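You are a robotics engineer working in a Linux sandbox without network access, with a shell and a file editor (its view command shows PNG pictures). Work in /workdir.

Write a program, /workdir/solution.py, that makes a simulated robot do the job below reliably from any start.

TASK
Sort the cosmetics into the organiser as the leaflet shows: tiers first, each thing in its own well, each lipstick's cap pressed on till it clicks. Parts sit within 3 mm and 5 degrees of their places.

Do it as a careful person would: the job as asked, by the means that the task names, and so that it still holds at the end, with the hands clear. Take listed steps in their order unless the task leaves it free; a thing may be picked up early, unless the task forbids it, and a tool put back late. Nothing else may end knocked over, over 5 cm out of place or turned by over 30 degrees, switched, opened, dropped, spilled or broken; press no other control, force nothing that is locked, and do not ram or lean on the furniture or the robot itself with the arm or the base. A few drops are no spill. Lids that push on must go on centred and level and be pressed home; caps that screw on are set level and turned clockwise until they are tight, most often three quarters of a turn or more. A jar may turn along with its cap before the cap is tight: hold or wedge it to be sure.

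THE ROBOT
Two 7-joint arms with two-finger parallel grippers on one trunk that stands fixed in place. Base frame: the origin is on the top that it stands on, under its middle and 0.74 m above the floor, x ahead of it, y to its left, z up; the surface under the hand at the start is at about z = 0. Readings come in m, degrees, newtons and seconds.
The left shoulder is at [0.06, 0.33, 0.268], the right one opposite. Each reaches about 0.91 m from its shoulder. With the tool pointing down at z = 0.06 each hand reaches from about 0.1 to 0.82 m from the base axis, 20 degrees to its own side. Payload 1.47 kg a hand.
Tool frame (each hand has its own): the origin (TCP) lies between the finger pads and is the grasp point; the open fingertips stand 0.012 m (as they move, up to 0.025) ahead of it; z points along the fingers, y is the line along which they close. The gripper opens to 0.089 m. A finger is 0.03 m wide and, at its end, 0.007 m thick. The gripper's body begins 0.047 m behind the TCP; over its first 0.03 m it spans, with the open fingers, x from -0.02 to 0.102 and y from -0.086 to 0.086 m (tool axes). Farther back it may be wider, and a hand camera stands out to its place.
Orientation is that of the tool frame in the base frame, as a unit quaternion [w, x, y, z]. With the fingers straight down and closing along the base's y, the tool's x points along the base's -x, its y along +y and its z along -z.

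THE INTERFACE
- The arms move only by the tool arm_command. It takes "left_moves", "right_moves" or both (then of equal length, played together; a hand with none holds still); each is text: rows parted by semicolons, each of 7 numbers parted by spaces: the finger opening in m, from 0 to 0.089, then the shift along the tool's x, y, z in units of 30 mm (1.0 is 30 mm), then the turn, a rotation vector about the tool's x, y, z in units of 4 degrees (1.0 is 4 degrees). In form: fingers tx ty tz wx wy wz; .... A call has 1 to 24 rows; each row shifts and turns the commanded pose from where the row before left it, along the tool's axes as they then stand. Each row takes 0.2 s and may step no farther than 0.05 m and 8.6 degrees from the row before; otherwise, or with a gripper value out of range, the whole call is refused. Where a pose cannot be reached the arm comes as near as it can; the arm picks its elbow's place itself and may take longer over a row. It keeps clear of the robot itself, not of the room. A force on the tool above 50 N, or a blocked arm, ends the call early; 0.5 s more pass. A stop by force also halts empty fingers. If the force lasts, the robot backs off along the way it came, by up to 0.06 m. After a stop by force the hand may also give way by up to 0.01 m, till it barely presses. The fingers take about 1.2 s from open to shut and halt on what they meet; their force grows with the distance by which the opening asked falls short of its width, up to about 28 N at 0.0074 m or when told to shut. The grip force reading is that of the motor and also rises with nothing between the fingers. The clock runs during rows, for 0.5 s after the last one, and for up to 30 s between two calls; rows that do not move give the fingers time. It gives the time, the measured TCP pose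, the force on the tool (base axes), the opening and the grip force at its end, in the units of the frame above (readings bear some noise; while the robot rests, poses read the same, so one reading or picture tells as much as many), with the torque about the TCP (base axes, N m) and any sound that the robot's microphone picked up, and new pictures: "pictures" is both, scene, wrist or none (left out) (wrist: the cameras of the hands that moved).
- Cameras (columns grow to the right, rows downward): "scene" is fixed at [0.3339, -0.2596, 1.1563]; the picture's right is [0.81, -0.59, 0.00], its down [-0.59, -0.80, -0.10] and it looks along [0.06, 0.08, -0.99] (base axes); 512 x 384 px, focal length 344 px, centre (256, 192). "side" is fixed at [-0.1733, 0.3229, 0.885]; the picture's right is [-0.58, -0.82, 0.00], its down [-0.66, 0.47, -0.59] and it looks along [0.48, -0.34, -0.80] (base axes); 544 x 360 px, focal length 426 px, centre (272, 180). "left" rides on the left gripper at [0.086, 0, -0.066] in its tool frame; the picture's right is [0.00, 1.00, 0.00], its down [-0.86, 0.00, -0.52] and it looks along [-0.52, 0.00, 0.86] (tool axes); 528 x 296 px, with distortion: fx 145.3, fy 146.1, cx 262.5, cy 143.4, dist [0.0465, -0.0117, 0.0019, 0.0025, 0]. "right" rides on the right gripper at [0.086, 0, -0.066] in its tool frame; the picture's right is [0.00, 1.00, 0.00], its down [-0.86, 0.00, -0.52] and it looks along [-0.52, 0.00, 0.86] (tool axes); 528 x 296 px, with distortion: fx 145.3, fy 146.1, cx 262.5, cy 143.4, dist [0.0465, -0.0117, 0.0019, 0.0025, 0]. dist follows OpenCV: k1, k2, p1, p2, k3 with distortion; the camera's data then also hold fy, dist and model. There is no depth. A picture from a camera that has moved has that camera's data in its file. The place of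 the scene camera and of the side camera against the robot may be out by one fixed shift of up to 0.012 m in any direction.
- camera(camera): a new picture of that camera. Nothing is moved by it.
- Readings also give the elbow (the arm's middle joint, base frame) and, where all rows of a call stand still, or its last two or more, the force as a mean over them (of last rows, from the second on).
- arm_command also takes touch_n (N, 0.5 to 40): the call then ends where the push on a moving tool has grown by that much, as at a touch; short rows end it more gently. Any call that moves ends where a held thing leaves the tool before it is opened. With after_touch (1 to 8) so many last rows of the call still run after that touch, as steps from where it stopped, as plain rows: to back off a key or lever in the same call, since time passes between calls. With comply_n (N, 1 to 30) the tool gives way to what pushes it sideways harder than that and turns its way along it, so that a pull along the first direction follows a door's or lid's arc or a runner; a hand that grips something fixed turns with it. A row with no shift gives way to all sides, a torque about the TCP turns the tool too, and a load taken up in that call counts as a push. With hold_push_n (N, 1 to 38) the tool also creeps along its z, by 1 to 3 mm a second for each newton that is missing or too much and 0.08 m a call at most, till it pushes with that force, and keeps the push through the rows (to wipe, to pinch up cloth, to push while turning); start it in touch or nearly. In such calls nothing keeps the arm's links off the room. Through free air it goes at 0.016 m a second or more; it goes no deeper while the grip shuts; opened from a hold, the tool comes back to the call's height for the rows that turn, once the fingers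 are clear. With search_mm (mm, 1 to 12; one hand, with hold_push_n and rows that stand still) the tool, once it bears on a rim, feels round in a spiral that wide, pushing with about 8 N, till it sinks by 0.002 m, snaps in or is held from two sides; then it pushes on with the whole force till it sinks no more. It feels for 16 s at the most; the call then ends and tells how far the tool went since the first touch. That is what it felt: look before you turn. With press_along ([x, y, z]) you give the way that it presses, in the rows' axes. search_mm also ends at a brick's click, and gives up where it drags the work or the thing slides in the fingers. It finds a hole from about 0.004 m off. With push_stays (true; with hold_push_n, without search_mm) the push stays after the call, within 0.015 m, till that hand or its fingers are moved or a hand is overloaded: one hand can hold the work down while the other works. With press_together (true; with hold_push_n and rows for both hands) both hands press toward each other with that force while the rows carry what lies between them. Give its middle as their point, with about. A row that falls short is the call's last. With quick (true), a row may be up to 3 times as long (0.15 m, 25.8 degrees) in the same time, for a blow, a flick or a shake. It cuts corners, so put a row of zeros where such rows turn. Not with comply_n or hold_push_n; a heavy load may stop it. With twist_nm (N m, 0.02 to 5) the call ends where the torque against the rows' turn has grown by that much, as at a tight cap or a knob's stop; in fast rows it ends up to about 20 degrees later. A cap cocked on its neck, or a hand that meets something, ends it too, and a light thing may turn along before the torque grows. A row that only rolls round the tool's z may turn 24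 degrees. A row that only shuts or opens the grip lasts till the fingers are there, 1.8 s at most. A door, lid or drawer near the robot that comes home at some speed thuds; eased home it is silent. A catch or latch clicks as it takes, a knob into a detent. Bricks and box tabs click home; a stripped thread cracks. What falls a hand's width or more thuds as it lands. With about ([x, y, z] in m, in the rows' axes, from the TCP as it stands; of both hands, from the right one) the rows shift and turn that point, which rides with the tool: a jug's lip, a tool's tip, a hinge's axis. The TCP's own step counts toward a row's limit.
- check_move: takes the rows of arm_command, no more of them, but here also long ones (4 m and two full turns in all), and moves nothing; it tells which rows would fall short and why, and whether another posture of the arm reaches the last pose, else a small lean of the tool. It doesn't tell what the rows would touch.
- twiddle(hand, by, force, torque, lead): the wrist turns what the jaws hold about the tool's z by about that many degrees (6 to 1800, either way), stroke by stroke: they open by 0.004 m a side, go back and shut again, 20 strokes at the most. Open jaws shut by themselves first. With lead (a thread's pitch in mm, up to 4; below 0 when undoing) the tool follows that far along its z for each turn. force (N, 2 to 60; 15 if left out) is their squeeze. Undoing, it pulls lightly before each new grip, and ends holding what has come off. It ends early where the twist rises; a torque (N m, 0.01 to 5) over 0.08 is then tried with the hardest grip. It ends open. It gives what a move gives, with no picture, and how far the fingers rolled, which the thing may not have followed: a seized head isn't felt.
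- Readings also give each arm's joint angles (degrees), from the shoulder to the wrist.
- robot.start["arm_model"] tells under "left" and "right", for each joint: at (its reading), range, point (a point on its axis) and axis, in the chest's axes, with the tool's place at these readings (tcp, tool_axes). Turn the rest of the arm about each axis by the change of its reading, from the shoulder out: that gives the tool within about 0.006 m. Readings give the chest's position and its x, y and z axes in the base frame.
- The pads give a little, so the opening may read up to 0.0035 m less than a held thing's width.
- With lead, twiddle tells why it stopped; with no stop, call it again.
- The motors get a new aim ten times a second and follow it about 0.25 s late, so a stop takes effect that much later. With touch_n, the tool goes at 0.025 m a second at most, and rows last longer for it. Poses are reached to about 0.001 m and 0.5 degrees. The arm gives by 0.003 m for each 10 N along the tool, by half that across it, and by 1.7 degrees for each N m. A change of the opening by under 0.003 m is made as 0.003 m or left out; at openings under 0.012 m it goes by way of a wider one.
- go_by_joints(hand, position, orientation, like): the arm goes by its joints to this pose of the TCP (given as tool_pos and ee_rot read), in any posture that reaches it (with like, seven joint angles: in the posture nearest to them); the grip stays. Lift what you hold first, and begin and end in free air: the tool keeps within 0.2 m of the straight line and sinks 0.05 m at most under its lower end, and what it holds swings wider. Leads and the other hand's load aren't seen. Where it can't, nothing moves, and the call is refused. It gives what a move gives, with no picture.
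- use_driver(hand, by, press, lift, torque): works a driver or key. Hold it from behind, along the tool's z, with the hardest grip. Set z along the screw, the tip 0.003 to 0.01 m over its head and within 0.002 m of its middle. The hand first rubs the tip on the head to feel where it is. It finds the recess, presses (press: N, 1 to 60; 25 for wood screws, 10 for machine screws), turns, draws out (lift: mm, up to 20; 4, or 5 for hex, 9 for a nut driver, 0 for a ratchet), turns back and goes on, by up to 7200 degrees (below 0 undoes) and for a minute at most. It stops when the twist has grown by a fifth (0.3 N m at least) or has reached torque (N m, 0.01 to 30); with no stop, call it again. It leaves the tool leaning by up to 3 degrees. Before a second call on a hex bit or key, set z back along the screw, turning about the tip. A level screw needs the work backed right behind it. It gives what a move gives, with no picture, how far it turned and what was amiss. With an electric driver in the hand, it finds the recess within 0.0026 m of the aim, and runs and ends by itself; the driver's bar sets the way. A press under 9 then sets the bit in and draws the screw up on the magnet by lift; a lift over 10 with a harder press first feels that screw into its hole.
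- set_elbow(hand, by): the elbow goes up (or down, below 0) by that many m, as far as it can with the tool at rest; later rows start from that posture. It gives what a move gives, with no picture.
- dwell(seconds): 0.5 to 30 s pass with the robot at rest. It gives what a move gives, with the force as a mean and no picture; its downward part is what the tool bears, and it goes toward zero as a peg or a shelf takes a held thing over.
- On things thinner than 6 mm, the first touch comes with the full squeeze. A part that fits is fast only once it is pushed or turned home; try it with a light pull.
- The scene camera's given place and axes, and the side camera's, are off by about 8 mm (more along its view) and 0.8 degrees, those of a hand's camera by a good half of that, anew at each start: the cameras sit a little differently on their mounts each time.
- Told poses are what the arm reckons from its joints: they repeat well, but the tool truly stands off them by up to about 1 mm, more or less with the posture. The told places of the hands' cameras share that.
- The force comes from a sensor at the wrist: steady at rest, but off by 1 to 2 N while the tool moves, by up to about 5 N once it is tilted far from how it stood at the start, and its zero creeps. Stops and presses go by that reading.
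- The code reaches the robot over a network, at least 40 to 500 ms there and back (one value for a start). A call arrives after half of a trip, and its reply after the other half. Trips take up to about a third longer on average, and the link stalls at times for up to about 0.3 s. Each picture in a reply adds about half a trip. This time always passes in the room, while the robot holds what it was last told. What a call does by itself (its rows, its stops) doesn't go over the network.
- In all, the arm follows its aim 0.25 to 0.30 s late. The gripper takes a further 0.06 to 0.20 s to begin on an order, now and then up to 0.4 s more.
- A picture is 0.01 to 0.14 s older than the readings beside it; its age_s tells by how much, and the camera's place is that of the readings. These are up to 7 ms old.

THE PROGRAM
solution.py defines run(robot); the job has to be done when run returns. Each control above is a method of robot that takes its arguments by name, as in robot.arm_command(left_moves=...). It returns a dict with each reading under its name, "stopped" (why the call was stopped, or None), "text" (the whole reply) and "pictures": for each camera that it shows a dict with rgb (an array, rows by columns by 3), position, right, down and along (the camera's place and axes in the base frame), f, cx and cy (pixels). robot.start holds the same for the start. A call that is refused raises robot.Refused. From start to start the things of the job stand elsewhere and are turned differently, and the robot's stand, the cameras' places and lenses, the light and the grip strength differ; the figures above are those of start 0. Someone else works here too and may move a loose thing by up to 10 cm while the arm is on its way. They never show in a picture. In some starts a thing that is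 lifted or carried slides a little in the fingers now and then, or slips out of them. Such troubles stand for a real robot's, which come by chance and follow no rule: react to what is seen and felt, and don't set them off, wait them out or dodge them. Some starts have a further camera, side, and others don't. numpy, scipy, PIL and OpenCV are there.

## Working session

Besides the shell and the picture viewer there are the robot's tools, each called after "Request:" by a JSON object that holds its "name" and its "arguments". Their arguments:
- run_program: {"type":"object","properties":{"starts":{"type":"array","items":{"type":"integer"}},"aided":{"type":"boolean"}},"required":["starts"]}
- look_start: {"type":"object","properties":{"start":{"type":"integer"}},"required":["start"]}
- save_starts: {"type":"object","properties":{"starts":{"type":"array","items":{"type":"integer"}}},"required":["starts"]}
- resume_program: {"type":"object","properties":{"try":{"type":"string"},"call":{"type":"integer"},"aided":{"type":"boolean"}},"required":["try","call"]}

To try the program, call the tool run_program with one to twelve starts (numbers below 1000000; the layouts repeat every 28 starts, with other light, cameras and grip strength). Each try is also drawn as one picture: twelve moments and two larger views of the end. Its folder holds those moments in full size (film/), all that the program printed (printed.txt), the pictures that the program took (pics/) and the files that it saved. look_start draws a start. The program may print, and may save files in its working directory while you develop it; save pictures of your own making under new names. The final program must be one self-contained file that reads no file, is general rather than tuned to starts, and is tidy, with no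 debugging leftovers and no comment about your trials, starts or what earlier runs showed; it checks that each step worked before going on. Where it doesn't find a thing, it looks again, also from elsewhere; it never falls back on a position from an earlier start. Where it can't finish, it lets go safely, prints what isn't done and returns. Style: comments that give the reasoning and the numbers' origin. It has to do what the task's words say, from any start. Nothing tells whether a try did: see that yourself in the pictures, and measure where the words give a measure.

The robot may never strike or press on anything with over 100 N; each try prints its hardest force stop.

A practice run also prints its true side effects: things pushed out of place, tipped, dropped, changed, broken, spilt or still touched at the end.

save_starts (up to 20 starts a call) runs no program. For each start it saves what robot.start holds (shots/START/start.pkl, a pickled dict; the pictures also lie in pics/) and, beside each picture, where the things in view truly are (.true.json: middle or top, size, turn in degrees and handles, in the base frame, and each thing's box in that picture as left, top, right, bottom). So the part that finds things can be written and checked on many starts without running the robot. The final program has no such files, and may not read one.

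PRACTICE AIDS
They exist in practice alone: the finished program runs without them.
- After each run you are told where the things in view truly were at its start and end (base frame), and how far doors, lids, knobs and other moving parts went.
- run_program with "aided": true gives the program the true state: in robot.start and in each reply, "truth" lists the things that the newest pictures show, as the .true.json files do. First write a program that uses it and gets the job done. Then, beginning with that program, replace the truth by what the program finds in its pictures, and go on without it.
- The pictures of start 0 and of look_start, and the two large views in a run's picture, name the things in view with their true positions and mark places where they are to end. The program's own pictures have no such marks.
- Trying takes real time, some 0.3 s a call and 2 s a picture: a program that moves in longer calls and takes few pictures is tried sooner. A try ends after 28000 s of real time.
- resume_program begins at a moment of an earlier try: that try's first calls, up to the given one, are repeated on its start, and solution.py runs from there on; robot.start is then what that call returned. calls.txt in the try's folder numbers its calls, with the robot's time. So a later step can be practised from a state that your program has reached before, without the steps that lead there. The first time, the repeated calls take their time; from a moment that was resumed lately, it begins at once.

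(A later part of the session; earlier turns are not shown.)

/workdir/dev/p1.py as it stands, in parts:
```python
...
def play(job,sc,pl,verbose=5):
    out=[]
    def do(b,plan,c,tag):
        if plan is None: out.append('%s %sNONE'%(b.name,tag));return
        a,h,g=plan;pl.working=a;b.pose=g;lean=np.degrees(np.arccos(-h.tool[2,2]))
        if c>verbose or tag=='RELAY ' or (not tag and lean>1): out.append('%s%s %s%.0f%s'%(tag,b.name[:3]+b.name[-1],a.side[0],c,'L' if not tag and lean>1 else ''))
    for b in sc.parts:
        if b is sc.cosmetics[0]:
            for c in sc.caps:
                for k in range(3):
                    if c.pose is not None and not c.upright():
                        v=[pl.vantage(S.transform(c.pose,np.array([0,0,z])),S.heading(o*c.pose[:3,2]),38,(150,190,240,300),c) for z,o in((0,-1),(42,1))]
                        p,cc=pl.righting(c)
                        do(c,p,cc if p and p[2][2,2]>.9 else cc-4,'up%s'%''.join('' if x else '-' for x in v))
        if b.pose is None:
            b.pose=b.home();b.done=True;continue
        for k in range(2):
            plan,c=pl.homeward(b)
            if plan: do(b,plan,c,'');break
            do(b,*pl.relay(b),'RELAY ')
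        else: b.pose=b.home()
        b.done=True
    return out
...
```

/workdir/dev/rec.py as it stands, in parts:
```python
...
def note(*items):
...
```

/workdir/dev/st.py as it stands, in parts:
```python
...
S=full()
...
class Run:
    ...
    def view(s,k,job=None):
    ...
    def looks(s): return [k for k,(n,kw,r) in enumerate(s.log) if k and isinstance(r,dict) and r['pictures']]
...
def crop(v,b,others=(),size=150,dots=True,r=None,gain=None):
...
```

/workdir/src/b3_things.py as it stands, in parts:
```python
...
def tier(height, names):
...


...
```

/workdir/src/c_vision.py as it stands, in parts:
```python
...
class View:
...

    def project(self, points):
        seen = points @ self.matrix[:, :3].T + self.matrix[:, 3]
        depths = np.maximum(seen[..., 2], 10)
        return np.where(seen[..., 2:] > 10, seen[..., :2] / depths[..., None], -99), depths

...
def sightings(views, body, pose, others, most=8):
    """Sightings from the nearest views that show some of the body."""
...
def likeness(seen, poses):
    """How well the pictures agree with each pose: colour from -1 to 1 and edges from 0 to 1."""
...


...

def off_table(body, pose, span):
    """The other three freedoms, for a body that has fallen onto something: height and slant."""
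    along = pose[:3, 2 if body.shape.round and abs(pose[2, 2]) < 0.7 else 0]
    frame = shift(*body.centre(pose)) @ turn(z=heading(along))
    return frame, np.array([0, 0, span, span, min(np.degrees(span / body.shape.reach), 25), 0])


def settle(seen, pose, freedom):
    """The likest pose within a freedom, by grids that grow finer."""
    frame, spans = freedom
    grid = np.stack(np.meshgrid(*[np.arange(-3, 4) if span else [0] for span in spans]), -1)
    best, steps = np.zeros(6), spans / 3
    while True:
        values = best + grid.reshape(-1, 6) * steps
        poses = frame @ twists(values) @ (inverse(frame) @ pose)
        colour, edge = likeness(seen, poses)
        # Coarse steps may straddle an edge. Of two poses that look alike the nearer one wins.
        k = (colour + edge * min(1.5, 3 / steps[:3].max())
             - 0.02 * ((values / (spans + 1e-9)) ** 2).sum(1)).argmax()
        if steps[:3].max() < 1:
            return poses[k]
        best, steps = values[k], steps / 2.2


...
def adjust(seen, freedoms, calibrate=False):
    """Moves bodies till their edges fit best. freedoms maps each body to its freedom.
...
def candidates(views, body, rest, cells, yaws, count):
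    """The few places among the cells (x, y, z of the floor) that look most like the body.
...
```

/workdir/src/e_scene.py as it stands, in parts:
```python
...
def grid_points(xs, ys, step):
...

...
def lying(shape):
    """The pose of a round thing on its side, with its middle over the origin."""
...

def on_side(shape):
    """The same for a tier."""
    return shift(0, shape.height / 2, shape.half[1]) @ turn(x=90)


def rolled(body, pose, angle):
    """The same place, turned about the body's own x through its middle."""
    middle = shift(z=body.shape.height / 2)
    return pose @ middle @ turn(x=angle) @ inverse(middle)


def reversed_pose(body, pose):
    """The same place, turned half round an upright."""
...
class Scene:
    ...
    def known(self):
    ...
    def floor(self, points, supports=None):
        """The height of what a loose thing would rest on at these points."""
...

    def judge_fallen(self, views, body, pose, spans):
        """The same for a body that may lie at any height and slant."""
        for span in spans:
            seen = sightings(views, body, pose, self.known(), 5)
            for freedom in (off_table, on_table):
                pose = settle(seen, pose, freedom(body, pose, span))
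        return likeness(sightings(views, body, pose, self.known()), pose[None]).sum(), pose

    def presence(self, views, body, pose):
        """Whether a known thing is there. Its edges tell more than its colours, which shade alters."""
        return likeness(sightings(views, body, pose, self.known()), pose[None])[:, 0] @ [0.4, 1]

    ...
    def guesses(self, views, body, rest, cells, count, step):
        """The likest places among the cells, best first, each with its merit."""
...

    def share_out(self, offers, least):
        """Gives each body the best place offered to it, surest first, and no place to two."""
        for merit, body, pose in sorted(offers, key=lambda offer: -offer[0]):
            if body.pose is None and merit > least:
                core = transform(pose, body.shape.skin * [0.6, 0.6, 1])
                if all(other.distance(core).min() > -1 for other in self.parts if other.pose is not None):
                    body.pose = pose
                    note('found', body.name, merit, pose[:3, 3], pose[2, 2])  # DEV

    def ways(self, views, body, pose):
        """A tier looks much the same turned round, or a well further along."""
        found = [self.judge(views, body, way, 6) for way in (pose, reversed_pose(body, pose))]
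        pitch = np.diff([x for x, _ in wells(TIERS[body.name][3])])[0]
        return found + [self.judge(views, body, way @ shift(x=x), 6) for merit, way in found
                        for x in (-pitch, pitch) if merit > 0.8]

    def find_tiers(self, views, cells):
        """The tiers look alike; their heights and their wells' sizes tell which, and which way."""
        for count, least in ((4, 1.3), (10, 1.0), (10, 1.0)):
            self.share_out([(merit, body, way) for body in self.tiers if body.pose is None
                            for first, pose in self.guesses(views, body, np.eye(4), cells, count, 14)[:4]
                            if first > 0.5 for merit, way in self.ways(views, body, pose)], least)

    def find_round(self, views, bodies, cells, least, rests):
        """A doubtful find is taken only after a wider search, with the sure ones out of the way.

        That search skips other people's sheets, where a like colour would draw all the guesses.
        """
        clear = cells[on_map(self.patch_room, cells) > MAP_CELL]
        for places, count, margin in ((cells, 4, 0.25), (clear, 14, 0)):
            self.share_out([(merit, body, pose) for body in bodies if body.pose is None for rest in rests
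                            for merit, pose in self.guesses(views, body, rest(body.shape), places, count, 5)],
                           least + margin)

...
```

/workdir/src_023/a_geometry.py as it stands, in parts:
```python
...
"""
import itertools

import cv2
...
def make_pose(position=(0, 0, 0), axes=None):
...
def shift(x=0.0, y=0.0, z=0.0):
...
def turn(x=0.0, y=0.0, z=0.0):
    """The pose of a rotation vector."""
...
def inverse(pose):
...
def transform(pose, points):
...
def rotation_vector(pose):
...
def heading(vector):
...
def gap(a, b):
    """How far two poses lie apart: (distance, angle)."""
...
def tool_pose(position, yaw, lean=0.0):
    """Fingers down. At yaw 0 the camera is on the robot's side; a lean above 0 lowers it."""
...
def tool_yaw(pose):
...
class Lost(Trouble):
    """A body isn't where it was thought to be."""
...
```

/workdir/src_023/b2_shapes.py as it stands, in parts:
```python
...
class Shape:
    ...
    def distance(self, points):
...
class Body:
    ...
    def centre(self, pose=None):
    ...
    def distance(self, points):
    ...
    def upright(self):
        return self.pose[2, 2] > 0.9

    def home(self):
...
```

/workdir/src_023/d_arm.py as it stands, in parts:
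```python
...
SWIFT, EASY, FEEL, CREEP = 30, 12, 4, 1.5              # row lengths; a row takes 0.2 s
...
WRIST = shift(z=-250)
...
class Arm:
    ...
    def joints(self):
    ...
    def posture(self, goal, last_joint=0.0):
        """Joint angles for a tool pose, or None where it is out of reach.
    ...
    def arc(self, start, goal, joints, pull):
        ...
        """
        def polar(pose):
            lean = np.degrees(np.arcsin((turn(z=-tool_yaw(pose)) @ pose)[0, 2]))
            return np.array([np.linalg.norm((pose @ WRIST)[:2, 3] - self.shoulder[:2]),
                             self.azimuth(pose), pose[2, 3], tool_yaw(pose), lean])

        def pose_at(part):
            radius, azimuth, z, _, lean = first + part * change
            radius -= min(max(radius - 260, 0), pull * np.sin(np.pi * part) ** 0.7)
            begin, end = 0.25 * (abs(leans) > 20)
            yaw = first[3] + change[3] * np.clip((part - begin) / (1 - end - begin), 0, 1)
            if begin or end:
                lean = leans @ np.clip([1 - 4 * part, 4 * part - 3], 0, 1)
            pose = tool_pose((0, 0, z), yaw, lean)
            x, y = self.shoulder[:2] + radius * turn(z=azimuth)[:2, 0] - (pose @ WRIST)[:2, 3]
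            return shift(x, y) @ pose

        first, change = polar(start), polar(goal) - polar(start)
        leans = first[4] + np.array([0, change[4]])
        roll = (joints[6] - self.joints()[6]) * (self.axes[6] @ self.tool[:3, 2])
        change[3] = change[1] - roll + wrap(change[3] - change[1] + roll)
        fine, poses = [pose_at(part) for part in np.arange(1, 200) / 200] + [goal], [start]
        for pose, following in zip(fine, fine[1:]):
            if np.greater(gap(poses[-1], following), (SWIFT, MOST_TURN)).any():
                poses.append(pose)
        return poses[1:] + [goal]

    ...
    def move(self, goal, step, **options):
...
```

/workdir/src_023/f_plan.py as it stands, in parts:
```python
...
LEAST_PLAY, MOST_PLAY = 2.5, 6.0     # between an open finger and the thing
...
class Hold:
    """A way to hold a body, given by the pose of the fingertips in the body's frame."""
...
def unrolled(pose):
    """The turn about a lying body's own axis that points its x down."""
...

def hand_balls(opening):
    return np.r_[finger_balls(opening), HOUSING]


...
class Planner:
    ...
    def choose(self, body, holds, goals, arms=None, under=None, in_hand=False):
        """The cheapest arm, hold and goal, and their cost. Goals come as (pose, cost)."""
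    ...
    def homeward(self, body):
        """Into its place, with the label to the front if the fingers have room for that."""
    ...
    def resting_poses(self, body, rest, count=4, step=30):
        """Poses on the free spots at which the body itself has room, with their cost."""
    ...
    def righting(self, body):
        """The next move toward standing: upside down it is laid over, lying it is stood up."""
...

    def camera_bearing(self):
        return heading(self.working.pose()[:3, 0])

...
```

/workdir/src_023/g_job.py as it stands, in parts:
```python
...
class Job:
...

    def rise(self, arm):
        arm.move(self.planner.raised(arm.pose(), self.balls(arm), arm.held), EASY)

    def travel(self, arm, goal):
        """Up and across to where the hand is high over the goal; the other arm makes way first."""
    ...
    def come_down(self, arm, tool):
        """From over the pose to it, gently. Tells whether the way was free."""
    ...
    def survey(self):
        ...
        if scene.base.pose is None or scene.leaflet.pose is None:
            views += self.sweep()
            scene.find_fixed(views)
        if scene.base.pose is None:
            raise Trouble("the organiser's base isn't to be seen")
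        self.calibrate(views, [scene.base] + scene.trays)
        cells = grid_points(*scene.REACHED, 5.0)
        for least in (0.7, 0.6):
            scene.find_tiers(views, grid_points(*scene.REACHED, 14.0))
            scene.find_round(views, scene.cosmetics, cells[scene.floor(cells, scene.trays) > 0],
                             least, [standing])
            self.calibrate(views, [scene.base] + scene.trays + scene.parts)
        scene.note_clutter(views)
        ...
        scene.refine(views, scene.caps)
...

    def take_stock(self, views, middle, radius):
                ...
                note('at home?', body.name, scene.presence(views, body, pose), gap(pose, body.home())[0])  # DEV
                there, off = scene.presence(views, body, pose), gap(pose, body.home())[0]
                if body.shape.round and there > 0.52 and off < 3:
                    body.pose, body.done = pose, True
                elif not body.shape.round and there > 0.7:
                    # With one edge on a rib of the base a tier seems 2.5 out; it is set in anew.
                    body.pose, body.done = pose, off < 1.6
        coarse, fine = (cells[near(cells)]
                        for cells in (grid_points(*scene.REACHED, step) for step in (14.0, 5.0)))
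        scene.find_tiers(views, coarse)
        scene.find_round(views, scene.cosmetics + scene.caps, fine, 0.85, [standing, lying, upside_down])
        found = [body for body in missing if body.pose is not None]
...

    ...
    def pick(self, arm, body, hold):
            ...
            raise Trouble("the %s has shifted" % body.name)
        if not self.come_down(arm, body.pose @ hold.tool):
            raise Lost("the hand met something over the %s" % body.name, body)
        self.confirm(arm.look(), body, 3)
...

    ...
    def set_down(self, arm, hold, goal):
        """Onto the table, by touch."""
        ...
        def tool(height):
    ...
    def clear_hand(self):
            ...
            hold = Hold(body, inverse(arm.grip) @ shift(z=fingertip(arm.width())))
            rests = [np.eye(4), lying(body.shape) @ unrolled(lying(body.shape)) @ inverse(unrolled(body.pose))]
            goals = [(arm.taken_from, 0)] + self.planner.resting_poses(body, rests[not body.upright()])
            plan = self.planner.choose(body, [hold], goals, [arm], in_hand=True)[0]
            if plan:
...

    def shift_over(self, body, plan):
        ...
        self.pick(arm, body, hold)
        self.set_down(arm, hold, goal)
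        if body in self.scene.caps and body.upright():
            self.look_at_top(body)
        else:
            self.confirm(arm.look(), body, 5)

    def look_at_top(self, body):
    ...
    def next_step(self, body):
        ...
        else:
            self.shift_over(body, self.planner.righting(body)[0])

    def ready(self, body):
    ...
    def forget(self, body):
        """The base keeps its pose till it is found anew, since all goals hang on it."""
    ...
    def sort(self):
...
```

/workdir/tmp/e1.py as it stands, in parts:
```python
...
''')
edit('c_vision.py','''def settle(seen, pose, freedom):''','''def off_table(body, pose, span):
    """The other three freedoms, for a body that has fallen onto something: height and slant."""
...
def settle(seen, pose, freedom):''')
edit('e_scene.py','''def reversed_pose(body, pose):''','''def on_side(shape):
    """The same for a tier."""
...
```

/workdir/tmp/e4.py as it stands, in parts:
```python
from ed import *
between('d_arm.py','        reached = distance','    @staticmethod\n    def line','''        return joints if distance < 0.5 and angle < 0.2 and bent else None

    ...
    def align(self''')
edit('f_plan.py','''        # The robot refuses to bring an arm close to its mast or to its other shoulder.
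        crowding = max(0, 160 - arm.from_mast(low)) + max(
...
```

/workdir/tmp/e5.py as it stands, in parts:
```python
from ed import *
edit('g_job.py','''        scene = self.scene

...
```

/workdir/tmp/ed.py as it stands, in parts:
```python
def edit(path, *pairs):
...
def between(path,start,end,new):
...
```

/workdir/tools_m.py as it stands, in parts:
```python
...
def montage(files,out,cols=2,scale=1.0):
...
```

```bash
cd /workdir/dev && grep -n -E "TROUBLE|at home|found" ../runs/021_start42/notes.txt | head -30 | tail -12; cat > f1.py <<'E'
from st import *
import time
def views_of(R,lo,hi):
    job=R.job(hi);return [R.view(k,job)[0] for k in R.looks() if lo<=k<=hi],job
def desc(b,p): return '%s z-axis %s x-heading %.0f'%(b.centre(p).round(0),p[:3,2].round(2),S.heading(p[:3,0]))
CASES=[('023_start40',133,152,'low tier',(280,-73)),('023_start40',481,503,'low tier',(280,-73)),('023_start40',504,523,'high tier',(323,-542)),('021_start42',114,135,None,None)]
if __name__=='__main__':
  ims=[];RR={}
  for run,lo,hi,name,mid in CASES[:3]:
    R=RR.get(run) or RR.setdefault(run,Run(run));views,job=views_of(R,lo,hi);sc=job.scene;b=sc.by[name];b.pose=None
    cells=S.grid_points(*sc.REACHED,14.0);cells=cells[np.linalg.norm(cells[:,:2]-mid,axis=1)<180]
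    t=time.time();found=[]
    for rest in (S.standing,S.on_side):
        for z in (0,22,45):
            for p in S.candidates(views,b,rest(b.shape),cells+[0,0,z],np.arange(0,180,15),3):
                m,q=sc.judge_fallen(views,b,p,(16,7));found.append((m,q));print(rest.__name__,z,b.centre(p).round(0),'%.2f'%m,desc(b,q))
    print(time.time()-t)
    m,q=max(found,key=lambda f:f[0]);ways=[]
    for r in (0,90,180,270):
        for w in (S.rolled(b,q,r),S.reversed_pose(b,S.rolled(b,q,r))):
            m,p=sc.judge_fallen(views,b,w,(8,3));ways.append((m,p));print('   way',r,'%.2f'%m,desc(b,p))
    print(time.time()-t)
    b.pose=max(ways,key=lambda f:f[0])[1]
    ims+=[crop(v,b,sc.known(),260) for v in views]
  montage(ims,'../tmp/a.png',5)
E
OMP_NUM_THREADS=1 python3 f1.py | cut -c1-130
```

```text
48:79 found pink cap 1.32 [389 -59.3 10.5] .00
49:79 found purple cap 1.27 [437 -114 10.5] .00
64:107 TROUBLE the left arm can't get there: it found no way there; nothing moved
65:112 TROUBLE the low tier was put down where it was
74:135 at home? low tier .97 2.55
143:279 TROUBLE the red cap has shifted
248:531  nb foundation 1.60 593
268:559  nb foundation 1.41 789
347:679  nb foundation 1.15 498
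369:710  nb foundation 1.33 629
384:736 PLAN home foundation left .00 [-.00 .00 87.0] -1.00 -75.0 .00
386:741 confirm foundation 1.14 1.25 .95 [-.09 -.55] .00
standing 0 [288. -72.  12.] 1.01 [279. -74.  31.] z-axis [ 0.08 -0.05  1.  ] x-heading 82
standing 0 [288. -30.  12.] 0.69 [288. -28.  34.] z-axis [-0.45  0.11  0.88] x-heading 81
standing 0 [ 274. -114.   12.] 0.73 [ 273. -113.   33.] z-axis [ 0.03 -0.03  1.  ] x-heading 81
standing 22 [288. -72.  34.] 0.90 [281. -75.  34.] z-axis [-0.52  0.04  0.86] x-heading 82
standing 22 [ 274. -114.   34.] 0.72 [ 273. -113.   33.] z-axis [ 0.02 -0.03  1.  ] x-heading 81
standing 22 [288. -30.  34.] 0.73 [287. -26.  32.] z-axis [-0.16  0.07  0.98] x-heading 82
standing 45 [274. -72.  58.] 0.98 [279. -74.  35.] z-axis [ 0.34 -0.04  0.94] x-heading 81
standing 45 [ 274. -114.   58.] 0.69 [ 274. -114.   33.] z-axis [-0.09 -0.03  1.  ] x-heading 81
standing 45 [288. -30.  58.] 0.73 [288. -28.  32.] z-axis [-0.16  0.05  0.99] x-heading 83
on_side 0 [288. -72.  23.] 0.81 [288. -74.  28.] z-axis [ 0.94 -0.14  0.31] x-heading 82
on_side 0 [ 274. -114.   23.] 0.94 [287. -90.  22.] z-axis [ 0.99 -0.15  0.  ] x-heading 81
on_side 0 [288. -30.  23.] 0.79 [286. -55.  30.] z-axis [ 0.97 -0.23 -0.06] x-heading 77
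on_side 22 [274. -72.  45.] 0.89 [281. -75.  35.] z-axis [ 0.94 -0.19 -0.27] x-heading 80
on_side 22 [288. -30.  45.] 0.77 [289. -58.  31.] z-axis [ 0.97 -0.18  0.13] x-heading 79
on_side 22 [ 274. -114.   45.] 0.79 [282. -91.  32.] z-axis [ 0.97 -0.16  0.2 ] x-heading 80
on_side 45 [274. -72.  68.] 0.79 [274. -72.  41.] z-axis [ 0.94 -0.26 -0.23] x-heading 76
on_side 45 [288. -30.  68.] 0.82 [283. -64.  39.] z-axis [ 0.95 -0.14  0.29] x-heading 83
on_side 45 [ 274. -114.   68.] 0.86 [286. -83.  33.] z-axis [ 0.99 -0.16  0.02] x-heading 81
22.298526763916016
   way 0 1.02 [279. -74.  32.] z-axis [ 0.1  -0.05  0.99] x-heading 82
   way 0 1.28 [279. -74.  33.] z-axis [0. 0. 1.] x-heading -99
   way 90 0.95 [279. -74.  33.] z-axis [ 0.98 -0.13 -0.17] x-heading 82
   way 90 0.97 [279. -74.  37.] z-axis [-0.97  0.14 -0.2 ] x-heading -98
   way 180 1.20 [279. -74.  33.] z-axis [-0.09  0.02 -1.  ] x-heading 82
   way 180 1.21 [279. -74.  33.] z-axis [-0.05  0.01 -1.  ] x-heading -98
   way 270 0.91 [279. -74.  33.] z-axis [-0.98  0.13  0.14] x-heading 82
   way 270 0.90 [279. -74.  34.] z-axis [ 0.99 -0.14  0.03] x-heading -98
28.99595284461975
standing 0 [288. -72.  12.] 0.94 [283. -74.  31.] z-axis [-0.42  0.    0.91] x-heading 84
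standing 0 [288. -30.  12.] 0.79 [286. -27.  32.] z-axis [0.12 0.04 0.99] x-heading 81
standing 0 [ 274. -114.   12.] 0.74 [280. -90.  28.] z-axis [-0.09 -0.14  0.99] x-heading 83
standing 22 [274. -72.  34.] 0.83 [281. -74.  28.] z-axis [ 0.44 -0.05  0.9 ] x-heading 82
standing 22 [ 274. -114.   34.] 0.73 [278. -93.  30.] z-axis [-0.06 -0.14  0.99] x-heading 84
standing 22 [288. -30.  34.] 0.82 [287. -28.  34.] z-axis [-0.06  0.02  1.  ] x-heading 81
standing 45 [274. -86.  58.] 0.96 [281. -73.  36.] z-axis [-0.1  -0.01  0.99] x-heading 82
standing 45 [288. -44.  58.] 0.91 [284. -72.  34.] z-axis [-0.3  -0.06  0.95] x-heading 83
standing 45 [ 274. -128.   58.] 0.60 [ 273. -114.   34.] z-axis [ 0.25 -0.06  0.97] x-heading 83
on_side 0 [274. -72.  23.] 1.03 [286. -75.  25.] z-axis [ 0.98 -0.14 -0.15] x-heading 82
on_side 0 [288. -16.  23.] 0.95 [287. -53.  28.] z-axis [ 0.96 -0.15 -0.22] x-heading 81
on_side 0 [ 274. -114.   23.] 0.82 [283. -90.  20.] z-axis [ 0.98 -0.17 -0.04] x-heading 80
on_side 22 [274. -72.  45.] 0.85 [280. -72.  40.] z-axis [ 0.95 -0.22 -0.24] x-heading 79
on_side 22 [288. -30.  45.] 0.81 [287. -46.  32.] z-axis [ 0.97 -0.2  -0.13] x-heading 79
on_side 22 [ 274. -114.   45.] 0.68 [280. -92.  39.] z-axis [ 0.95 -0.16  0.27] x-heading 81
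on_side 45 [288. -58.  68.] 0.77 [281. -73.  36.] z-axis [ 0.93 -0.19  0.31] x-heading 80
on_side 45 [ 274. -100.   68.] 0.83 [280. -73.  40.] z-axis [ 0.97 -0.22 -0.08] x-heading 78
on_side 45 [288. -16.  68.] 0.70 [285. -30.  39.] z-axis [ 0.99 -0.13 -0.1 ] x-heading 83
22.64468741416931
   way 0 1.03 [286. -74.  26.] z-axis [ 0.98 -0.14 -0.15] x-heading 82
   way 0 0.99 [273. -72.  27.] z-axis [-0.98  0.15 -0.12] x-heading -99
   way 90 0.94 [285. -73.  23.] z-axis [ 0.1   0.01 -0.99] x-heading 82
   way 90 0.99 [286. -75.  27.] z-axis [ 0.37 -0.03 -0.93] x-heading -98
   way 180 0.92 [286. -75.  25.] z-axis [-0.98  0.14  0.12] x-heading 82
   way 180 0.87 [286. -75.  29.] z-axis [ 0.99 -0.14  0.05] x-heading -98
   way 270 0.98 [279. -74.  31.] z-axis [ 0.08 -0.04  1.  ] x-heading 82
   way 270 1.12 [284. -74.  32.] z-axis [-0.3   0.03  0.95] x-heading -98
29.278067111968994
standing 0 [ 372. -394.   28.] 0.69 [ 376. -396.   10.] z-axis [ 0.24 -0.16  0.96] x-heading 55
standing 0 [ 302. -492.   28.] 0.86 [ 287. -507.   20.] z-axis [ 0.12 -0.1   0.99] x-heading 44
standing 0 [ 274. -520.   28.] 0.87 [ 287. -507.   19.] z-axis [ 0.11 -0.12  0.99] x-heading 44
standing 22 [ 316. -478.   50.] 0.66 [ 316. -478.   22.] z-axis [-0.1   0.15  0.98] x-heading 44
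standing 22 [ 372. -394.   50.] 0.63 [ 374. -387.   24.] z-axis [ 0.26 -0.14  0.96] x-heading 58
standing 22 [ 288. -506.   50.] 0.79 [ 286. -507.   22.] z-axis [-0.11  0.14  0.98] x-heading 44
standing 45 [ 400. -394.   72.] 0.57 [ 392. -382.   40.] z-axis [-0.16  0.01  0.99] x-heading 54
standing 45 [ 316. -464.   72.] 0.48 [ 314. -469.   38.] z-axis [ 0.2  -0.18  0.96] x-heading 47
standing 45 [ 372. -422.   72.] 0.56 [ 369. -422.   33.] z-axis [-0.28  0.24  0.93] x-heading 57
on_side 0 [ 288. -506.   23.] 1.23 [ 286. -507.   22.] z-axis [ 0.69 -0.72  0.02] x-heading 44
on_side 0 [ 316. -478.   23.] 1.10 [ 294. -499.   23.] z-axis [ 0.69 -0.72  0.03] x-heading 44
on_side 0 [ 358. -422.   23.] 0.76 [ 358. -416.   15.] z-axis [ 0.83 -0.56  0.01] x-heading 56
on_side 22 [ 386. -394.   45.] 0.77 [ 389. -389.   20.] z-axis [ 0.81 -0.56  0.17] x-heading 55
on_side 22 [ 288. -506.   45.] 1.23 [ 287. -507.   22.] z-axis [ 0.69 -0.72  0.02] x-heading 44
on_side 22 [ 316. -478.   45.] 1.08 [ 297. -497.   23.] z-axis [ 0.69 -0.72  0.02] x-heading 44
on_side 45 [ 302. -478.   68.] 0.65 [ 299. -482.   41.] z-axis [ 0.54 -0.61 -0.58] x-heading 44
on_side 45 [ 358. -408.   68.] 0.59 [ 364. -397.   30.] z-axis [ 0.76 -0.45 -0.48] x-heading 58
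on_side 45 [ 400. -380.   68.] 0.61 [ 399. -378.   39.] z-axis [ 0.78 -0.59  0.2 ] x-heading 54
23.271963834762573
   way 0 1.23 [ 287. -507.   22.] z-axis [ 0.69 -0.72  0.02] x-heading 44
   way 0 1.32 [ 286. -507.   22.] z-axis [-0.69  0.72 -0.01] x-heading -136
   way 90 1.12 [ 287. -507.   21.] z-axis [-0.08  0.08 -0.99] x-heading 43
   way 90 1.13 [ 287. -507.   21.] z-axis [-0.12  0.12 -0.99] x-heading -136
   way 180 1.30 [ 287. -507.   22.] z-axis [-0.69  0.72 -0.01] x-heading 44
   way 180 1.23 [ 286. -507.   22.] z-axis [ 0.69 -0.72  0.  ] x-heading -136
   way 270 0.86 [ 287. -507.   21.] z-axis [ 0.07 -0.09  0.99] x-heading 44
   way 270 0.87 [ 287. -507.   21.] z-axis [ 0.1  -0.11  0.99] x-heading -136
30.242841482162476
```

View /workdir/tmp/a.png

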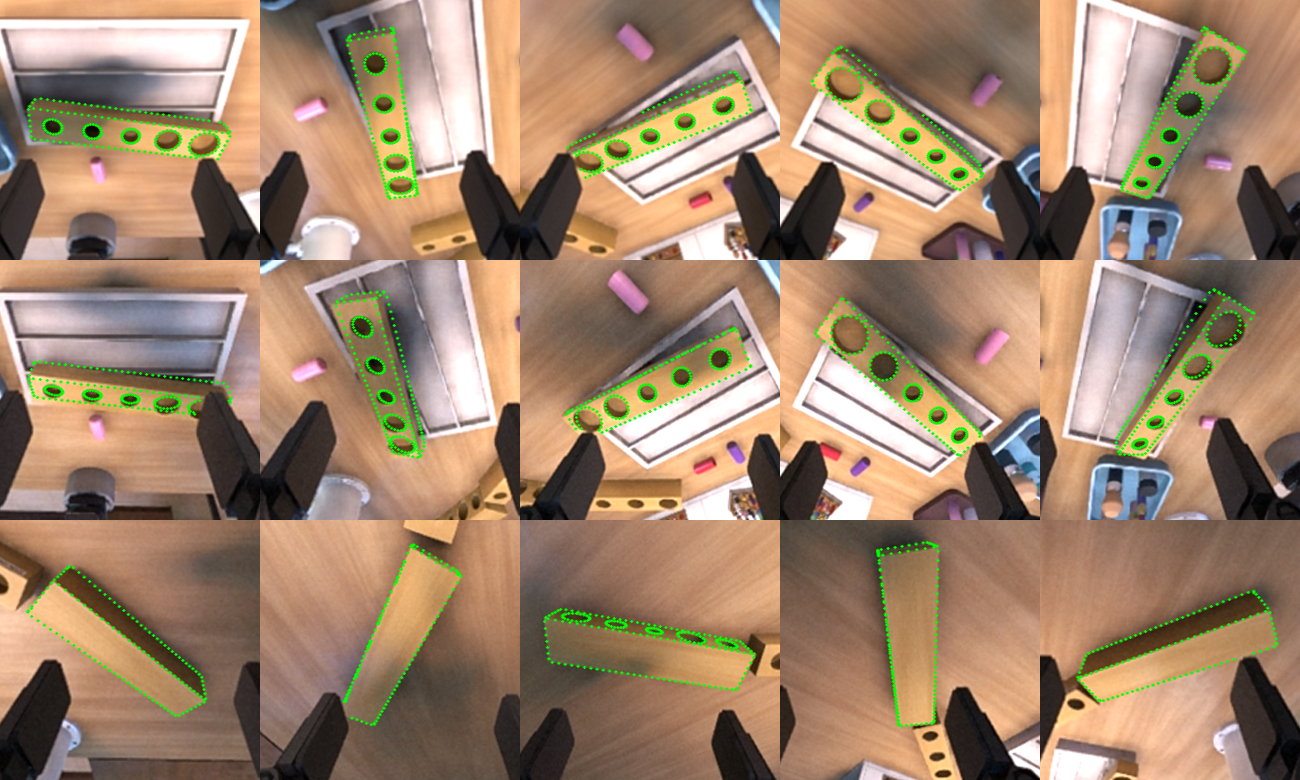

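```bash
cd /workdir/tmp && cat > e2.py <<'E'
from ed import *
between('c_vision.py','def off_table(','def settle(','''def tumbled(body, pose, span):
    """Two freedoms that take turns for a long body that may lie anyhow: across it and along it."""
    frame = make_pose(body.centre(pose), pose[:3, :3])
    swing = np.degrees(span / body.shape.reach)
    return [(frame, np.array([0, span, span, 1.5 * span, 0, 0])), (frame, np.array([span, 0, 0, 0, swing, swing]))]


''')
edit('e_scene.py','''            for freedom in (off_table, on_table):
                pose = settle(seen, pose, freedom(body, pose, span))
''','''            for k in range(2):
                pose = settle(seen, pose, tumbled(body, pose, span)[k])
''')
E
python3 e2.py && cd ../dev && cat > f2.py <<'E'
from f1 import *
ims=[];RR={}
for run,lo,hi,name,mid in CASES:
    R=RR.get(run) or RR.setdefault(run,Run(run));views,job=views_of(R,lo,hi);sc=job.scene;b=sc.by[name or 'low tier'];b.pose=None
    mid=mid or sc.base.centre()[:2]
    cells=S.grid_points(*sc.REACHED,14.0);cells=cells[np.linalg.norm(cells[:,:2]-mid,axis=1)<180]
    t=time.time();found=[]
    for z in (0,30):
        for p in S.candidates(views,b,np.eye(4),cells+[0,0,z],np.arange(0,180,15),3):
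            m,q=sc.judge_fallen(views,b,p,(18,9));found.append((m,q));print(z,b.centre(p).round(0),'%.2f'%m,desc(b,q))
    print(time.time()-t)
    m,q=max(found,key=lambda f:f[0]);ways=[]
    for r in range(0,360,30):
        for w in (S.rolled(b,q,r),S.reversed_pose(b,S.rolled(b,q,r))):
            m,p=sc.judge_fallen(views,b,w,(10,));ways.append((m+.07*p[2,2],p))
    ways.sort(key=lambda f:-f[0])
    for m,p in ways[:4]:
        m2,p=sc.judge_fallen(views,b,p,(5,3));print('   way','%.2f %.2f'%(m,m2),desc(b,p))
    print(time.time()-t)
E
OMP_NUM_THREADS=1 python3 f2.py | cut -c1-130
```

```text
0 [288. -72.  12.] 0.91 [279. -74.  38.] z-axis [ 0.76 -0.12  0.63] x-heading 81
0 [288. -30.  12.] 0.78 [282. -64.  35.] z-axis [ 0.59 -0.05  0.81] x-heading 83
0 [ 274. -114.   12.] 0.91 [277. -79.  35.] z-axis [ 0.28 -0.06  0.96] x-heading 82
30 [274. -86.  42.] 0.93 [279. -74.  38.] z-axis [ 0.73 -0.11  0.67] x-heading 81
30 [288. -44.  42.] 0.90 [278. -73.  38.] z-axis [ 0.76 -0.12  0.64] x-heading 80
30 [ 274. -128.   42.] 0.72 [ 272. -114.   33.] z-axis [ 0.13 -0.03  0.99] x-heading 82
7.735950946807861
   way 1.33 1.28 [279. -74.  33.] z-axis [ 0.08 -0.02  1.  ] x-heading -99
   way 1.33 1.29 [279. -74.  33.] z-axis [ 0.04 -0.    1.  ] x-heading -99
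   way 1.13 1.21 [279. -74.  33.] z-axis [-0.06  0.01 -1.  ] x-heading -99
   way 1.13 1.21 [279. -74.  33.] z-axis [-0.04  0.02 -1.  ] x-heading 81
22.95762038230896
0 [288. -72.  12.] 0.82 [284. -73.  44.] z-axis [-0.72  0.14  0.68] x-heading 81
0 [288. -30.  12.] 0.80 [287. -28.  34.] z-axis [-0.08  0.01  1.  ] x-heading 81
0 [ 274. -114.   12.] 0.87 [280. -77.  36.] z-axis [-0.84  0.13  0.52] x-heading 82
30 [288. -58.  42.] 0.83 [278. -73.  38.] z-axis [ 0.84 -0.13  0.53] x-heading 82
30 [ 274. -100.   42.] 0.87 [281. -73.  36.] z-axis [-0.77  0.17  0.62] x-heading 81
30 [288. -16.  42.] 0.78 [288. -27.  36.] z-axis [-0.08 -0.    1.  ] x-heading 81
7.934237957000732
   way 1.33 1.27 [280. -74.  34.] z-axis [-0.02  0.01  1.  ] x-heading -99
   way 1.07 1.11 [283. -74.  28.] z-axis [ 0.95 -0.14 -0.27] x-heading -98
   way 1.07 1.16 [280. -73.  34.] z-axis [ 0.02 -0.01 -1.  ] x-heading 81
   way 1.07 1.20 [278. -74.  34.] z-axis [ 0.15 -0.04  0.99] x-heading -98
23.036681413650513
0 [ 372. -394.   28.] 0.83 [ 386. -379.   13.] z-axis [ 0.06 -0.03  1.  ] x-heading 57
0 [ 302. -492.   28.] 0.85 [ 287. -506.   21.] z-axis [ 0.14 -0.15  0.98] x-heading 44
0 [ 274. -520.   28.] 0.87 [ 287. -507.   19.] z-axis [ 0.13 -0.12  0.98] x-heading 44
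30 [ 386. -380.   58.] 0.66 [ 387. -375.   24.] z-axis [ 0.58 -0.37  0.73] x-heading 60
30 [ 316. -478.   58.] 0.65 [ 317. -482.   28.] z-axis [-0.23  0.25  0.94] x-heading 44
30 [ 288. -506.   58.] 0.79 [ 289. -509.   27.] z-axis [-0.22  0.23  0.95] x-heading 44
7.800075531005859
   way 1.31 1.32 [ 287. -507.   23.] z-axis [-0.69  0.72 -0.03] x-heading -136
   way 1.30 1.32 [ 286. -507.   23.] z-axis [-0.69  0.72 -0.03] x-heading -136
   way 1.29 1.29 [ 287. -506.   23.] z-axis [-0.69  0.72  0.01] x-heading 44
   way 1.28 1.29 [ 286. -506.   23.] z-axis [-0.69  0.72 -0.01] x-heading 44
23.821051836013794
0 [218.  40.  12.] 1.15 [224.  41.  25.] z-axis [-0.21 -0.01  0.98] x-heading 90
0 [232.  82.  12.] 1.07 [224.  49.  26.] z-axis [-0.17  0.01  0.99] x-heading 90
0 [218.  -2.  12.] 1.12 [224.  37.  26.] z-axis [-0.15 -0.01  0.99] x-heading 90
30 [232.  40.  42.] 1.15 [225.  40.  28.] z-axis [-0.27 -0.    0.96] x-heading 90
30 [232.  82.  42.] 1.17 [225.  42.  27.] z-axis [-0.28 -0.01  0.96] x-heading 90
30 [232.  -2.  42.] 1.05 [227.  35.  29.] z-axis [-0.53 -0.01  0.85] x-heading 90
7.568748712539673
   way 1.47 1.40 [224.  41.  26.] z-axis [-0.21 -0.    0.98] x-heading -90
   way 1.45 1.40 [224.  41.  27.] z-axis [-0.17 -0.01  0.98] x-heading -90
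   way 1.39 1.41 [225.  41.  26.] z-axis [-0.28 -0.01  0.96] x-heading -90
   way 1.23 1.17 [225.  42.  27.] z-axis [-0.28 -0.01  0.96] x-heading 90
22.62775158882141
```

```bash
cd /workdir/tmp && cat > e3.py <<'E'
from ed import *
edit('a_geometry.py','import itertools\n','import copy\nimport itertools\n')
edit('b2_shapes.py','return self.pose[2, 2] > 0.9','return self.pose[2, 2] > 0.7')
edit('c_vision.py','''    def project(self, points):''','''    def without(self, bodies):
        """A copy in which the pixels of these bodies don't count."""
        view, covered = copy.copy(self), np.zeros(self.clear.shape, np.uint8)
        for body in bodies:
            pixels, depths = self.project(transform(body.pose, body.shape.hull))
            if depths.min() > 10:
                cv2.fillConvexPoly(covered, cv2.convexHull(pixels.astype(np.int32)), 1)
        view.clear = self.clear & (covered == 0)
        return view

    def project(self, points):''')
between('c_vision.py','def tumbled(','def settle(','''def anyhow(body, pose, span):
    """The freedom of a tier that may lie at any height and slant."""
    swing = np.degrees(span / body.shape.reach)
    return make_pose(body.centre(pose), pose[:3, :3]), np.array([span, span, span, 1.5 * span, swing, swing])


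''')
between('d_arm.py','        def polar(pose):','        roll = (joints[6]','''        def polar(pose):
            return np.array([np.linalg.norm((pose @ WRIST)[:2, 3] - self.shoulder[:2]),
                             self.azimuth(pose), pose[2, 3], tool_yaw(pose)])

        def pose_at(part):
            radius, azimuth, z, _ = first + part * change
            radius -= min(max(radius - 260, 0), pull * np.sin(np.pi * part) ** 0.7)
            yaw = first[3] + change[3] * np.clip((part - begin) / (1 - end - begin), 0, 1)
            shares = np.clip([1 - 4 * part, 4 * part - 3] if begin or end else [1 - part, part], 0, 1)
            pose = tool_pose((0, 0, z), yaw) @ turn(*shares @ leans)
            x, y = self.shoulder[:2] + radius * turn(z=azimuth)[:2, 0] - (pose @ WRIST)[:2, 3]
            return shift(x, y) @ pose

        first, change = polar(start), polar(goal) - polar(start)
        leans = np.array([rotation_vector(inverse(tool_pose((0, 0, 0), tool_yaw(pose))) @ pose)
                          for pose in (start, goal)])
        begin, end = 0.25 * (np.linalg.norm(leans, axis=1) > 20)
''')
between('e_scene.py','def on_side(','def rolled(','''def grounded(shape, pose):
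    """Turned as in this pose, but over the origin and with its lowest point on the floor."""
    points = transform(pose, shape.hull)
    return shift(*-points.mean(0)[:2], -points[:, 2].min()) @ pose


''')
between('e_scene.py','    def judge_fallen(','    def presence(','''    def judge_fallen(self, views, body, pose, spans):
        """The same for a tier that may lie anyhow: it is settled across, then along its length."""
        for span in spans:
            seen = sightings(views, body, pose, self.known(), 5)
            for axes in ([0, 1, 1, 1, 0, 0], [1, 0, 0, 0, 1, 1]):
                frame, freedom = anyhow(body, pose, span)
                pose = settle(seen, pose, (frame, freedom * axes))
        return likeness(sightings(views, body, pose, self.known()), pose[None]).sum(), pose

''')
between('e_scene.py','    def share_out(','    def ways(','''    def vacant(self, body, pose):
        core = transform(pose, body.shape.skin * [0.6, 0.6, 1])
        return all(other.distance(core).min() > -1 for other in self.parts if other.pose is not None)

    def share_out(self, offers, least):
        """Gives each body the best place offered to it, surest first, and no place to two."""
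        for merit, body, pose in sorted(offers, key=lambda offer: -offer[0]):
            if body.pose is None and merit > least and self.vacant(body, pose):
                body.pose = pose
                note('found', body.name, merit, body.centre(), pose[:3, 2], heading(pose[:3, 0]))  # DEV

''')
between('e_scene.py','    def find_tiers(','    def find_round(','''    def standing_tiers(self, views, cells, count):
        """Offers for the missing tiers. Their heights and their wells' sizes tell which is which."""
        return [(merit, body, way) for body in self.tiers if body.pose is None
                for first, pose in self.guesses(views, body, np.eye(4), cells, count, 14)[:4]
                if first > 0.5 for merit, way in self.ways(views, body, pose)]

    def fallen_tier(self, views, body, cells):
        """Offers for a tier that may lie on any face, on top of other things, and aslant.

        First the line along which it lies is found, then how it is rolled about that. A pose that
        hides the wells has less to get wrong, and one that is fitted six ways more to gain, so
        both are marked down.
        """
        masked = [view.without([tier for tier in self.tiers if tier.pose is not None]) for view in views]
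        lines = [self.judge_fallen(views, body, pose, (18, 9)) for roll in (0, 90) for z in (0, 35)
                 for pose in candidates(masked, body, grounded(body.shape, turn(x=roll)),
                                        cells + [0, 0, z], np.arange(0, 180, 15), 3)]
        lines = [pose for merit, pose in sorted(lines, key=lambda line: -line[0])
                 if merit > 0.65 and self.vacant(body, pose)]
        ways = [self.judge_fallen(views, body, rolled(body, way, roll), (10,))
                for line in lines[:1] for way in (line, reversed_pose(body, line)) for roll in range(0, 360, 30)]
        offers = []
        for _, body.pose in sorted(ways, key=lambda way: -way[0] - 0.07 * way[1][2, 2])[:6]:
            for _ in range(2):
                seen = sightings(views, body, body.pose, self.known())
                adjust(seen, {body: anyhow(body, body.pose, 3)})
            offers.append((likeness(seen, body.pose[None]).sum() + 0.07 * body.pose[2, 2] - 0.11, body, body.pose))
        body.pose = None
        return offers

''')
edit('f_plan.py','''    def camera_bearing(self):''','''    def rolling(self, body):
        """A tier that lies on its side or its top is held by its uppermost 11 and tipped over its
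        lower edge, 12 past its balance, so that it comes down on the next face by itself."""
        roll = 90 * round(np.degrees(np.arctan2(*body.pose[2, 1:3])) / 90)
        sizes = 2 * body.shape.half[1], body.shape.height
        tall, wide = sizes if roll % 180 else sizes[::-1]
        holds = [Hold(body, shift(z=body.shape.height / 2) @ turn(x=-roll)
                      @ tool_pose((x, 0, tall / 2 - 11), yaw), abs(x) / 15)
                 for x in (0, -30, 30, -60, 60) for yaw in (90 - 90, 180)]
        rest = grounded(body.shape, turn(x=roll - np.sign(roll) * (np.degrees(np.arctan2(wide, tall)) + 12)))
        hand = hand_balls(wide + 2 * MOST_PLAY)
        lowest = (transform(rest @ holds[0].tool, hand[:, :3])[:, 2] - hand[:, 3]).min()
        note('ROLL', body.name, roll, lowest)  # DEV
        return self.choose(body, holds, self.resting_poses(body, shift(z=max(10 - lowest, 0)) @ rest))

    def camera_bearing(self):'''.replace('90 - 90','0'),
'''def hand_balls(opening):''','''def backed_off(tool):
    """Fingers that are tipped sideways come and go along their length, or they would hook."""
    return tool @ shift(z=-25 * (abs(tool[2, 1]) > 0.1))


def hand_balls(opening):''')
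edit('g_job.py','''    def rise(self, arm):
''','''    def rise(self, arm):
        if not arm.held and gap(arm.pose(), backed_off(arm.pose()))[0] > 1:
            arm.move(backed_off(arm.pose()), FEEL)
''',
'''            scene.find_tiers(views, grid_points(*scene.REACHED, 14.0))
''','''            for count, sure in ((4, 1.3), (10, 1.0), (10, 1.0)):
                scene.share_out(scene.standing_tiers(views, grid_points(*scene.REACHED, 14.0), count), sure)
''',
'''                there, off = scene.presence(views, body, pose), gap(pose, body.home())[0]
                if body.shape.round and there > 0.52 and off < 3:
                    body.pose, body.done = pose, True
                elif not body.shape.round and there > 0.7:
                    # With one edge on a rib of the base a tier seems 2.5 out; it is set in anew.
                    body.pose, body.done = pose, off < 1.6
''','''                # With one edge on a rib of the base a tier seems 2.5 out.
                least, most = (0.52, 3) if body.shape.round else (0.7, 1.6)
                if scene.presence(views, body, pose) > least and gap(pose, body.home())[0] < most:
                    body.pose, body.done = pose, True
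''',
'''        scene.find_tiers(views, coarse)
''','''        scene.share_out(scene.standing_tiers(views, coarse, 10) + [
            offer for body in scene.tiers if body.pose is None
            for offer in scene.fallen_tier(views, body, coarse)], 0.95)
''',
'''        if not self.come_down(arm, body.pose @ hold.tool):
            raise Lost("the hand met''','''        if not self.come_down(arm, backed_off(body.pose @ hold.tool)):
            raise Lost("the hand met''',
'''            rests = [np.eye(4), lying(body.shape) @ unrolled(lying(body.shape)) @ inverse(unrolled(body.pose))]
            goals = [(arm.taken_from, 0)] + self.planner.resting_poses(body, rests[not body.upright()])
''','''            goals = [(arm.taken_from, 0)] + self.planner.resting_poses(body, grounded(body.shape, arm.taken_from))
''',
'''        self.set_down(arm, hold, goal)
        if body in self.scene.caps and body.upright():
            self.look_at_top(body)
''','''        topples = not body.shape.round and not body.upright()
        self.set_down(arm, hold, goal)
        if topples:
            self.forget(body)
        elif body in self.scene.caps and body.upright():
            self.look_at_top(body)
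''',
'''            self.shift_over(body, self.planner.righting(body)[0])
''','''            plan = self.planner.righting if body.shape.round else self.planner.rolling
            self.shift_over(body, plan(body)[0])
''')
E
python3 e3.py && cd ../dev && cat > f3.py <<'E'
from f1 import *
ims=[];RR={}
for run,lo,hi,name,mid in CASES:
    R=RR.get(run) or RR.setdefault(run,Run(run));views,job=views_of(R,lo,hi);sc=job.scene;b=sc.by[name or 'low tier'];b.pose=None
    for t in sc.tiers:
        if t.pose is None and t is not b: t.pose=S.shift(0,2000,0)
    mid=mid or sc.base.centre()[:2]
    cells=S.grid_points(*sc.REACHED,14.0);cells=cells[np.linalg.norm(cells[:,:2]-mid,axis=1)<180]
    t=time.time()
    st=sc.standing_tiers(views,cells,10);of=sc.fallen_tier(views,b,cells)
    print('standing',[round(m,2) for m,_,_ in st][:8],time.time()-t)
    for m,_,p in of: print('   %.2f'%m,desc(b,p))
    sc.share_out(st+of,.95)
    t=time.time()
    if b.upright(): plan,c=job.planner.homeward(b)
    else: plan,c=job.planner.rolling(b)
    print('plan',c,plan and (plan[0].side,plan[1].tool[:3,3],plan[2][:3,3],(plan[2]@plan[1].tool)[:3,2],plan[0].posture(plan[2]@plan[1].tool)),time.time()-t)
for b in sc.tiers:
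    for roll in (90,-90,180):
        b.pose=S.shift(350,-450,0)@S.turn(z=30)@S.grounded(b.shape,S.turn(x=roll));keep={t:t.pose for t in sc.tiers if t is not b}
        for t in keep: t.pose=t.home()
        plan,c=job.planner.rolling(b);print(c,plan and (plan[2]@plan[1].tool)[:3,2:].T.round(1))
E
OMP_NUM_THREADS=1 python3 f3.py | cut -c1-230
```

```text
standing [] 35.16463565826416
   1.23 [279. -74.  34.] z-axis [ 0. -0.  1.] x-heading -99
   1.23 [279. -74.  34.] z-axis [ 0. -0.  1.] x-heading -99
   1.23 [279. -74.  34.] z-axis [ 0. -0.  1.] x-heading -99
   0.99 [279. -74.  34.] z-axis [-0.  0. -1.] x-heading -99
   0.99 [279. -74.  34.] z-axis [-0.  0. -1.] x-heading 81
   0.95 [279. -74.  33.] z-axis [-0.84  0.13 -0.52] x-heading 82
0 found low tier 1.23 [279 -73.7 33.9] [.00 -.00 1.00] -98.5
plan 1.4569725224439336 ('left', array([ 0.  , -0.  , 37.29]), array([277.28, -60.04,  10.  ]), array([ 0.,  0., -1.]), array([ 60.89,  13.63,   0.  , 133.65,   0.  ,  32.72, -29.24])) 0.08866596221923828
standing [] 33.76135516166687
   1.21 [279. -73.  34.] z-axis [-0. -0.  1.] x-heading -98
   1.21 [279. -73.  34.] z-axis [-0. -0.  1.] x-heading -98
   1.02 [282. -73.  36.] z-axis [-0.36  0.06  0.93] x-heading -99
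   0.94 [282. -74.  31.] z-axis [ 0.91 -0.14 -0.4 ] x-heading 81
   0.95 [279. -73.  34.] z-axis [-0.  0. -1.] x-heading -98
   0.96 [279. -73.  34.] z-axis [-0.  0. -1.] x-heading 82
0 found low tier 1.21 [279 -73.2 34.4] [-.00 -.00 1.00] -98.4
plan 1.4615342670139246 ('left', array([ 0.  , -0.  , 37.29]), array([277.42, -59.76,  10.  ]), array([-0.,  0., -1.]), array([ 60.86,  13.6 ,   0.  , 133.69,   0.  ,  32.71, -29.13])) 0.09260320663452148
standing [np.float64(0.75), np.float64(0.75), np.float64(0.75), np.float64(0.75), np.float64(0.63), np.float64(0.65), np.float64(0.59), np.float64(0.6)] 38.737508058547974
   1.20 [ 286. -507.   23.] z-axis [-0.69  0.72  0.  ] x-heading -136
   1.18 [ 286. -507.   23.] z-axis [-0.69  0.72  0.  ] x-heading 44
   1.20 [ 286. -507.   23.] z-axis [-0.69  0.72  0.  ] x-heading -136
   1.17 [ 286. -507.   23.] z-axis [-0.69  0.72  0.01] x-heading 44
   1.11 [ 286. -507.   23.] z-axis [ 0.69 -0.72  0.  ] x-heading 44
   1.11 [ 286. -507.   23.] z-axis [ 0.69 -0.72  0.  ] x-heading -136
0 found high tier 1.20 [286 -507 23.0] [-.69 .72 .00] -136
0 ROLL high tier 90 7.2
plan 5.804046723822286 ('right', array([ 0. , 33.9, 27.5]), array([ 206.44, -611.15,   13.55]), array([-0.44,  0.77, -0.47]), array([-61.31,  42.49,  -0.11,  97.43,  -1.22, 102.16,  89.02])) 0.855079174041748
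standing [] 32.43849587440491
   1.34 [225.  40.  26.] z-axis [-0.24  0.    0.97] x-heading -90
   1.34 [225.  40.  27.] z-axis [-0.24  0.    0.97] x-heading -90
   1.34 [225.  40.  26.] z-axis [-0.25 -0.    0.97] x-heading -90
   1.07 [227.  41.  23.] z-axis [-0.2  -0.04  0.98] x-heading 91
   1.09 [229.  41.  23.] z-axis [ 0.99 -0.   -0.13] x-heading -90
   1.08 [229.  41.  23.] z-axis [ 0.99 -0.   -0.13] x-heading 90
0 found low tier 1.34 [225 40.2 26.4] [-.25 -.00 .97] -90.1
plan 8.309997628381671 ('right', array([-7.2 ,  0.  , 40.94]), array([226.87,  40.65,  10.  ]), array([-0.  , -0.31, -0.95]), array([ 69.66,  17.86,  -0.53, 124.21,  -7.5 ,  55.04, -15.6 ])) 0.7467820644378662
0 ROLL low tier 90 20.0
3.59426255400786 [[  -0.3   -0.6   -0.8]
 [ 392.  -189.2   53.7]]
0 ROLL low tier -90 20.0
3.3892229234698514 [[  -0.3   -0.6   -0.8]
 [ 302.  -189.2   53.7]]
0 ROLL low tier 180 -24.8
4.724291843273296 [[  -0.5   -0.8   -0.3]
 [ 361.9 -189.4   67.5]]
0 ROLL middle tier 90 12.9
4.234915266893872 [[  -0.8    0.    -0.6]
 [ 468.7 -330.    51.5]]
0 ROLL middle tier -90 12.9
3.581099440169801 [[  -0.4   -0.7   -0.6]
 [ 364.4 -185.1   51.5]]
0 ROLL middle tier 180 4.8
3.9388513067140463 [[  -0.4   -0.8   -0.5]
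 [ 364.1 -185.5   50.7]]
0 ROLL high tier 90 7.2
4.860855496369125 [[  -0.8    0.4   -0.5]
 [ 375.9 -435.    53.7]]
0 ROLL high tier -90 7.2
3.5701928577677893 [[  -0.4   -0.8   -0.5]
 [ 305.  -184.1   53.7]]
0 ROLL high tier 180 19.4
3.022571896329025 [[  -0.4   -0.7   -0.6]
 [ 305.7 -182.9   59.6]]
```

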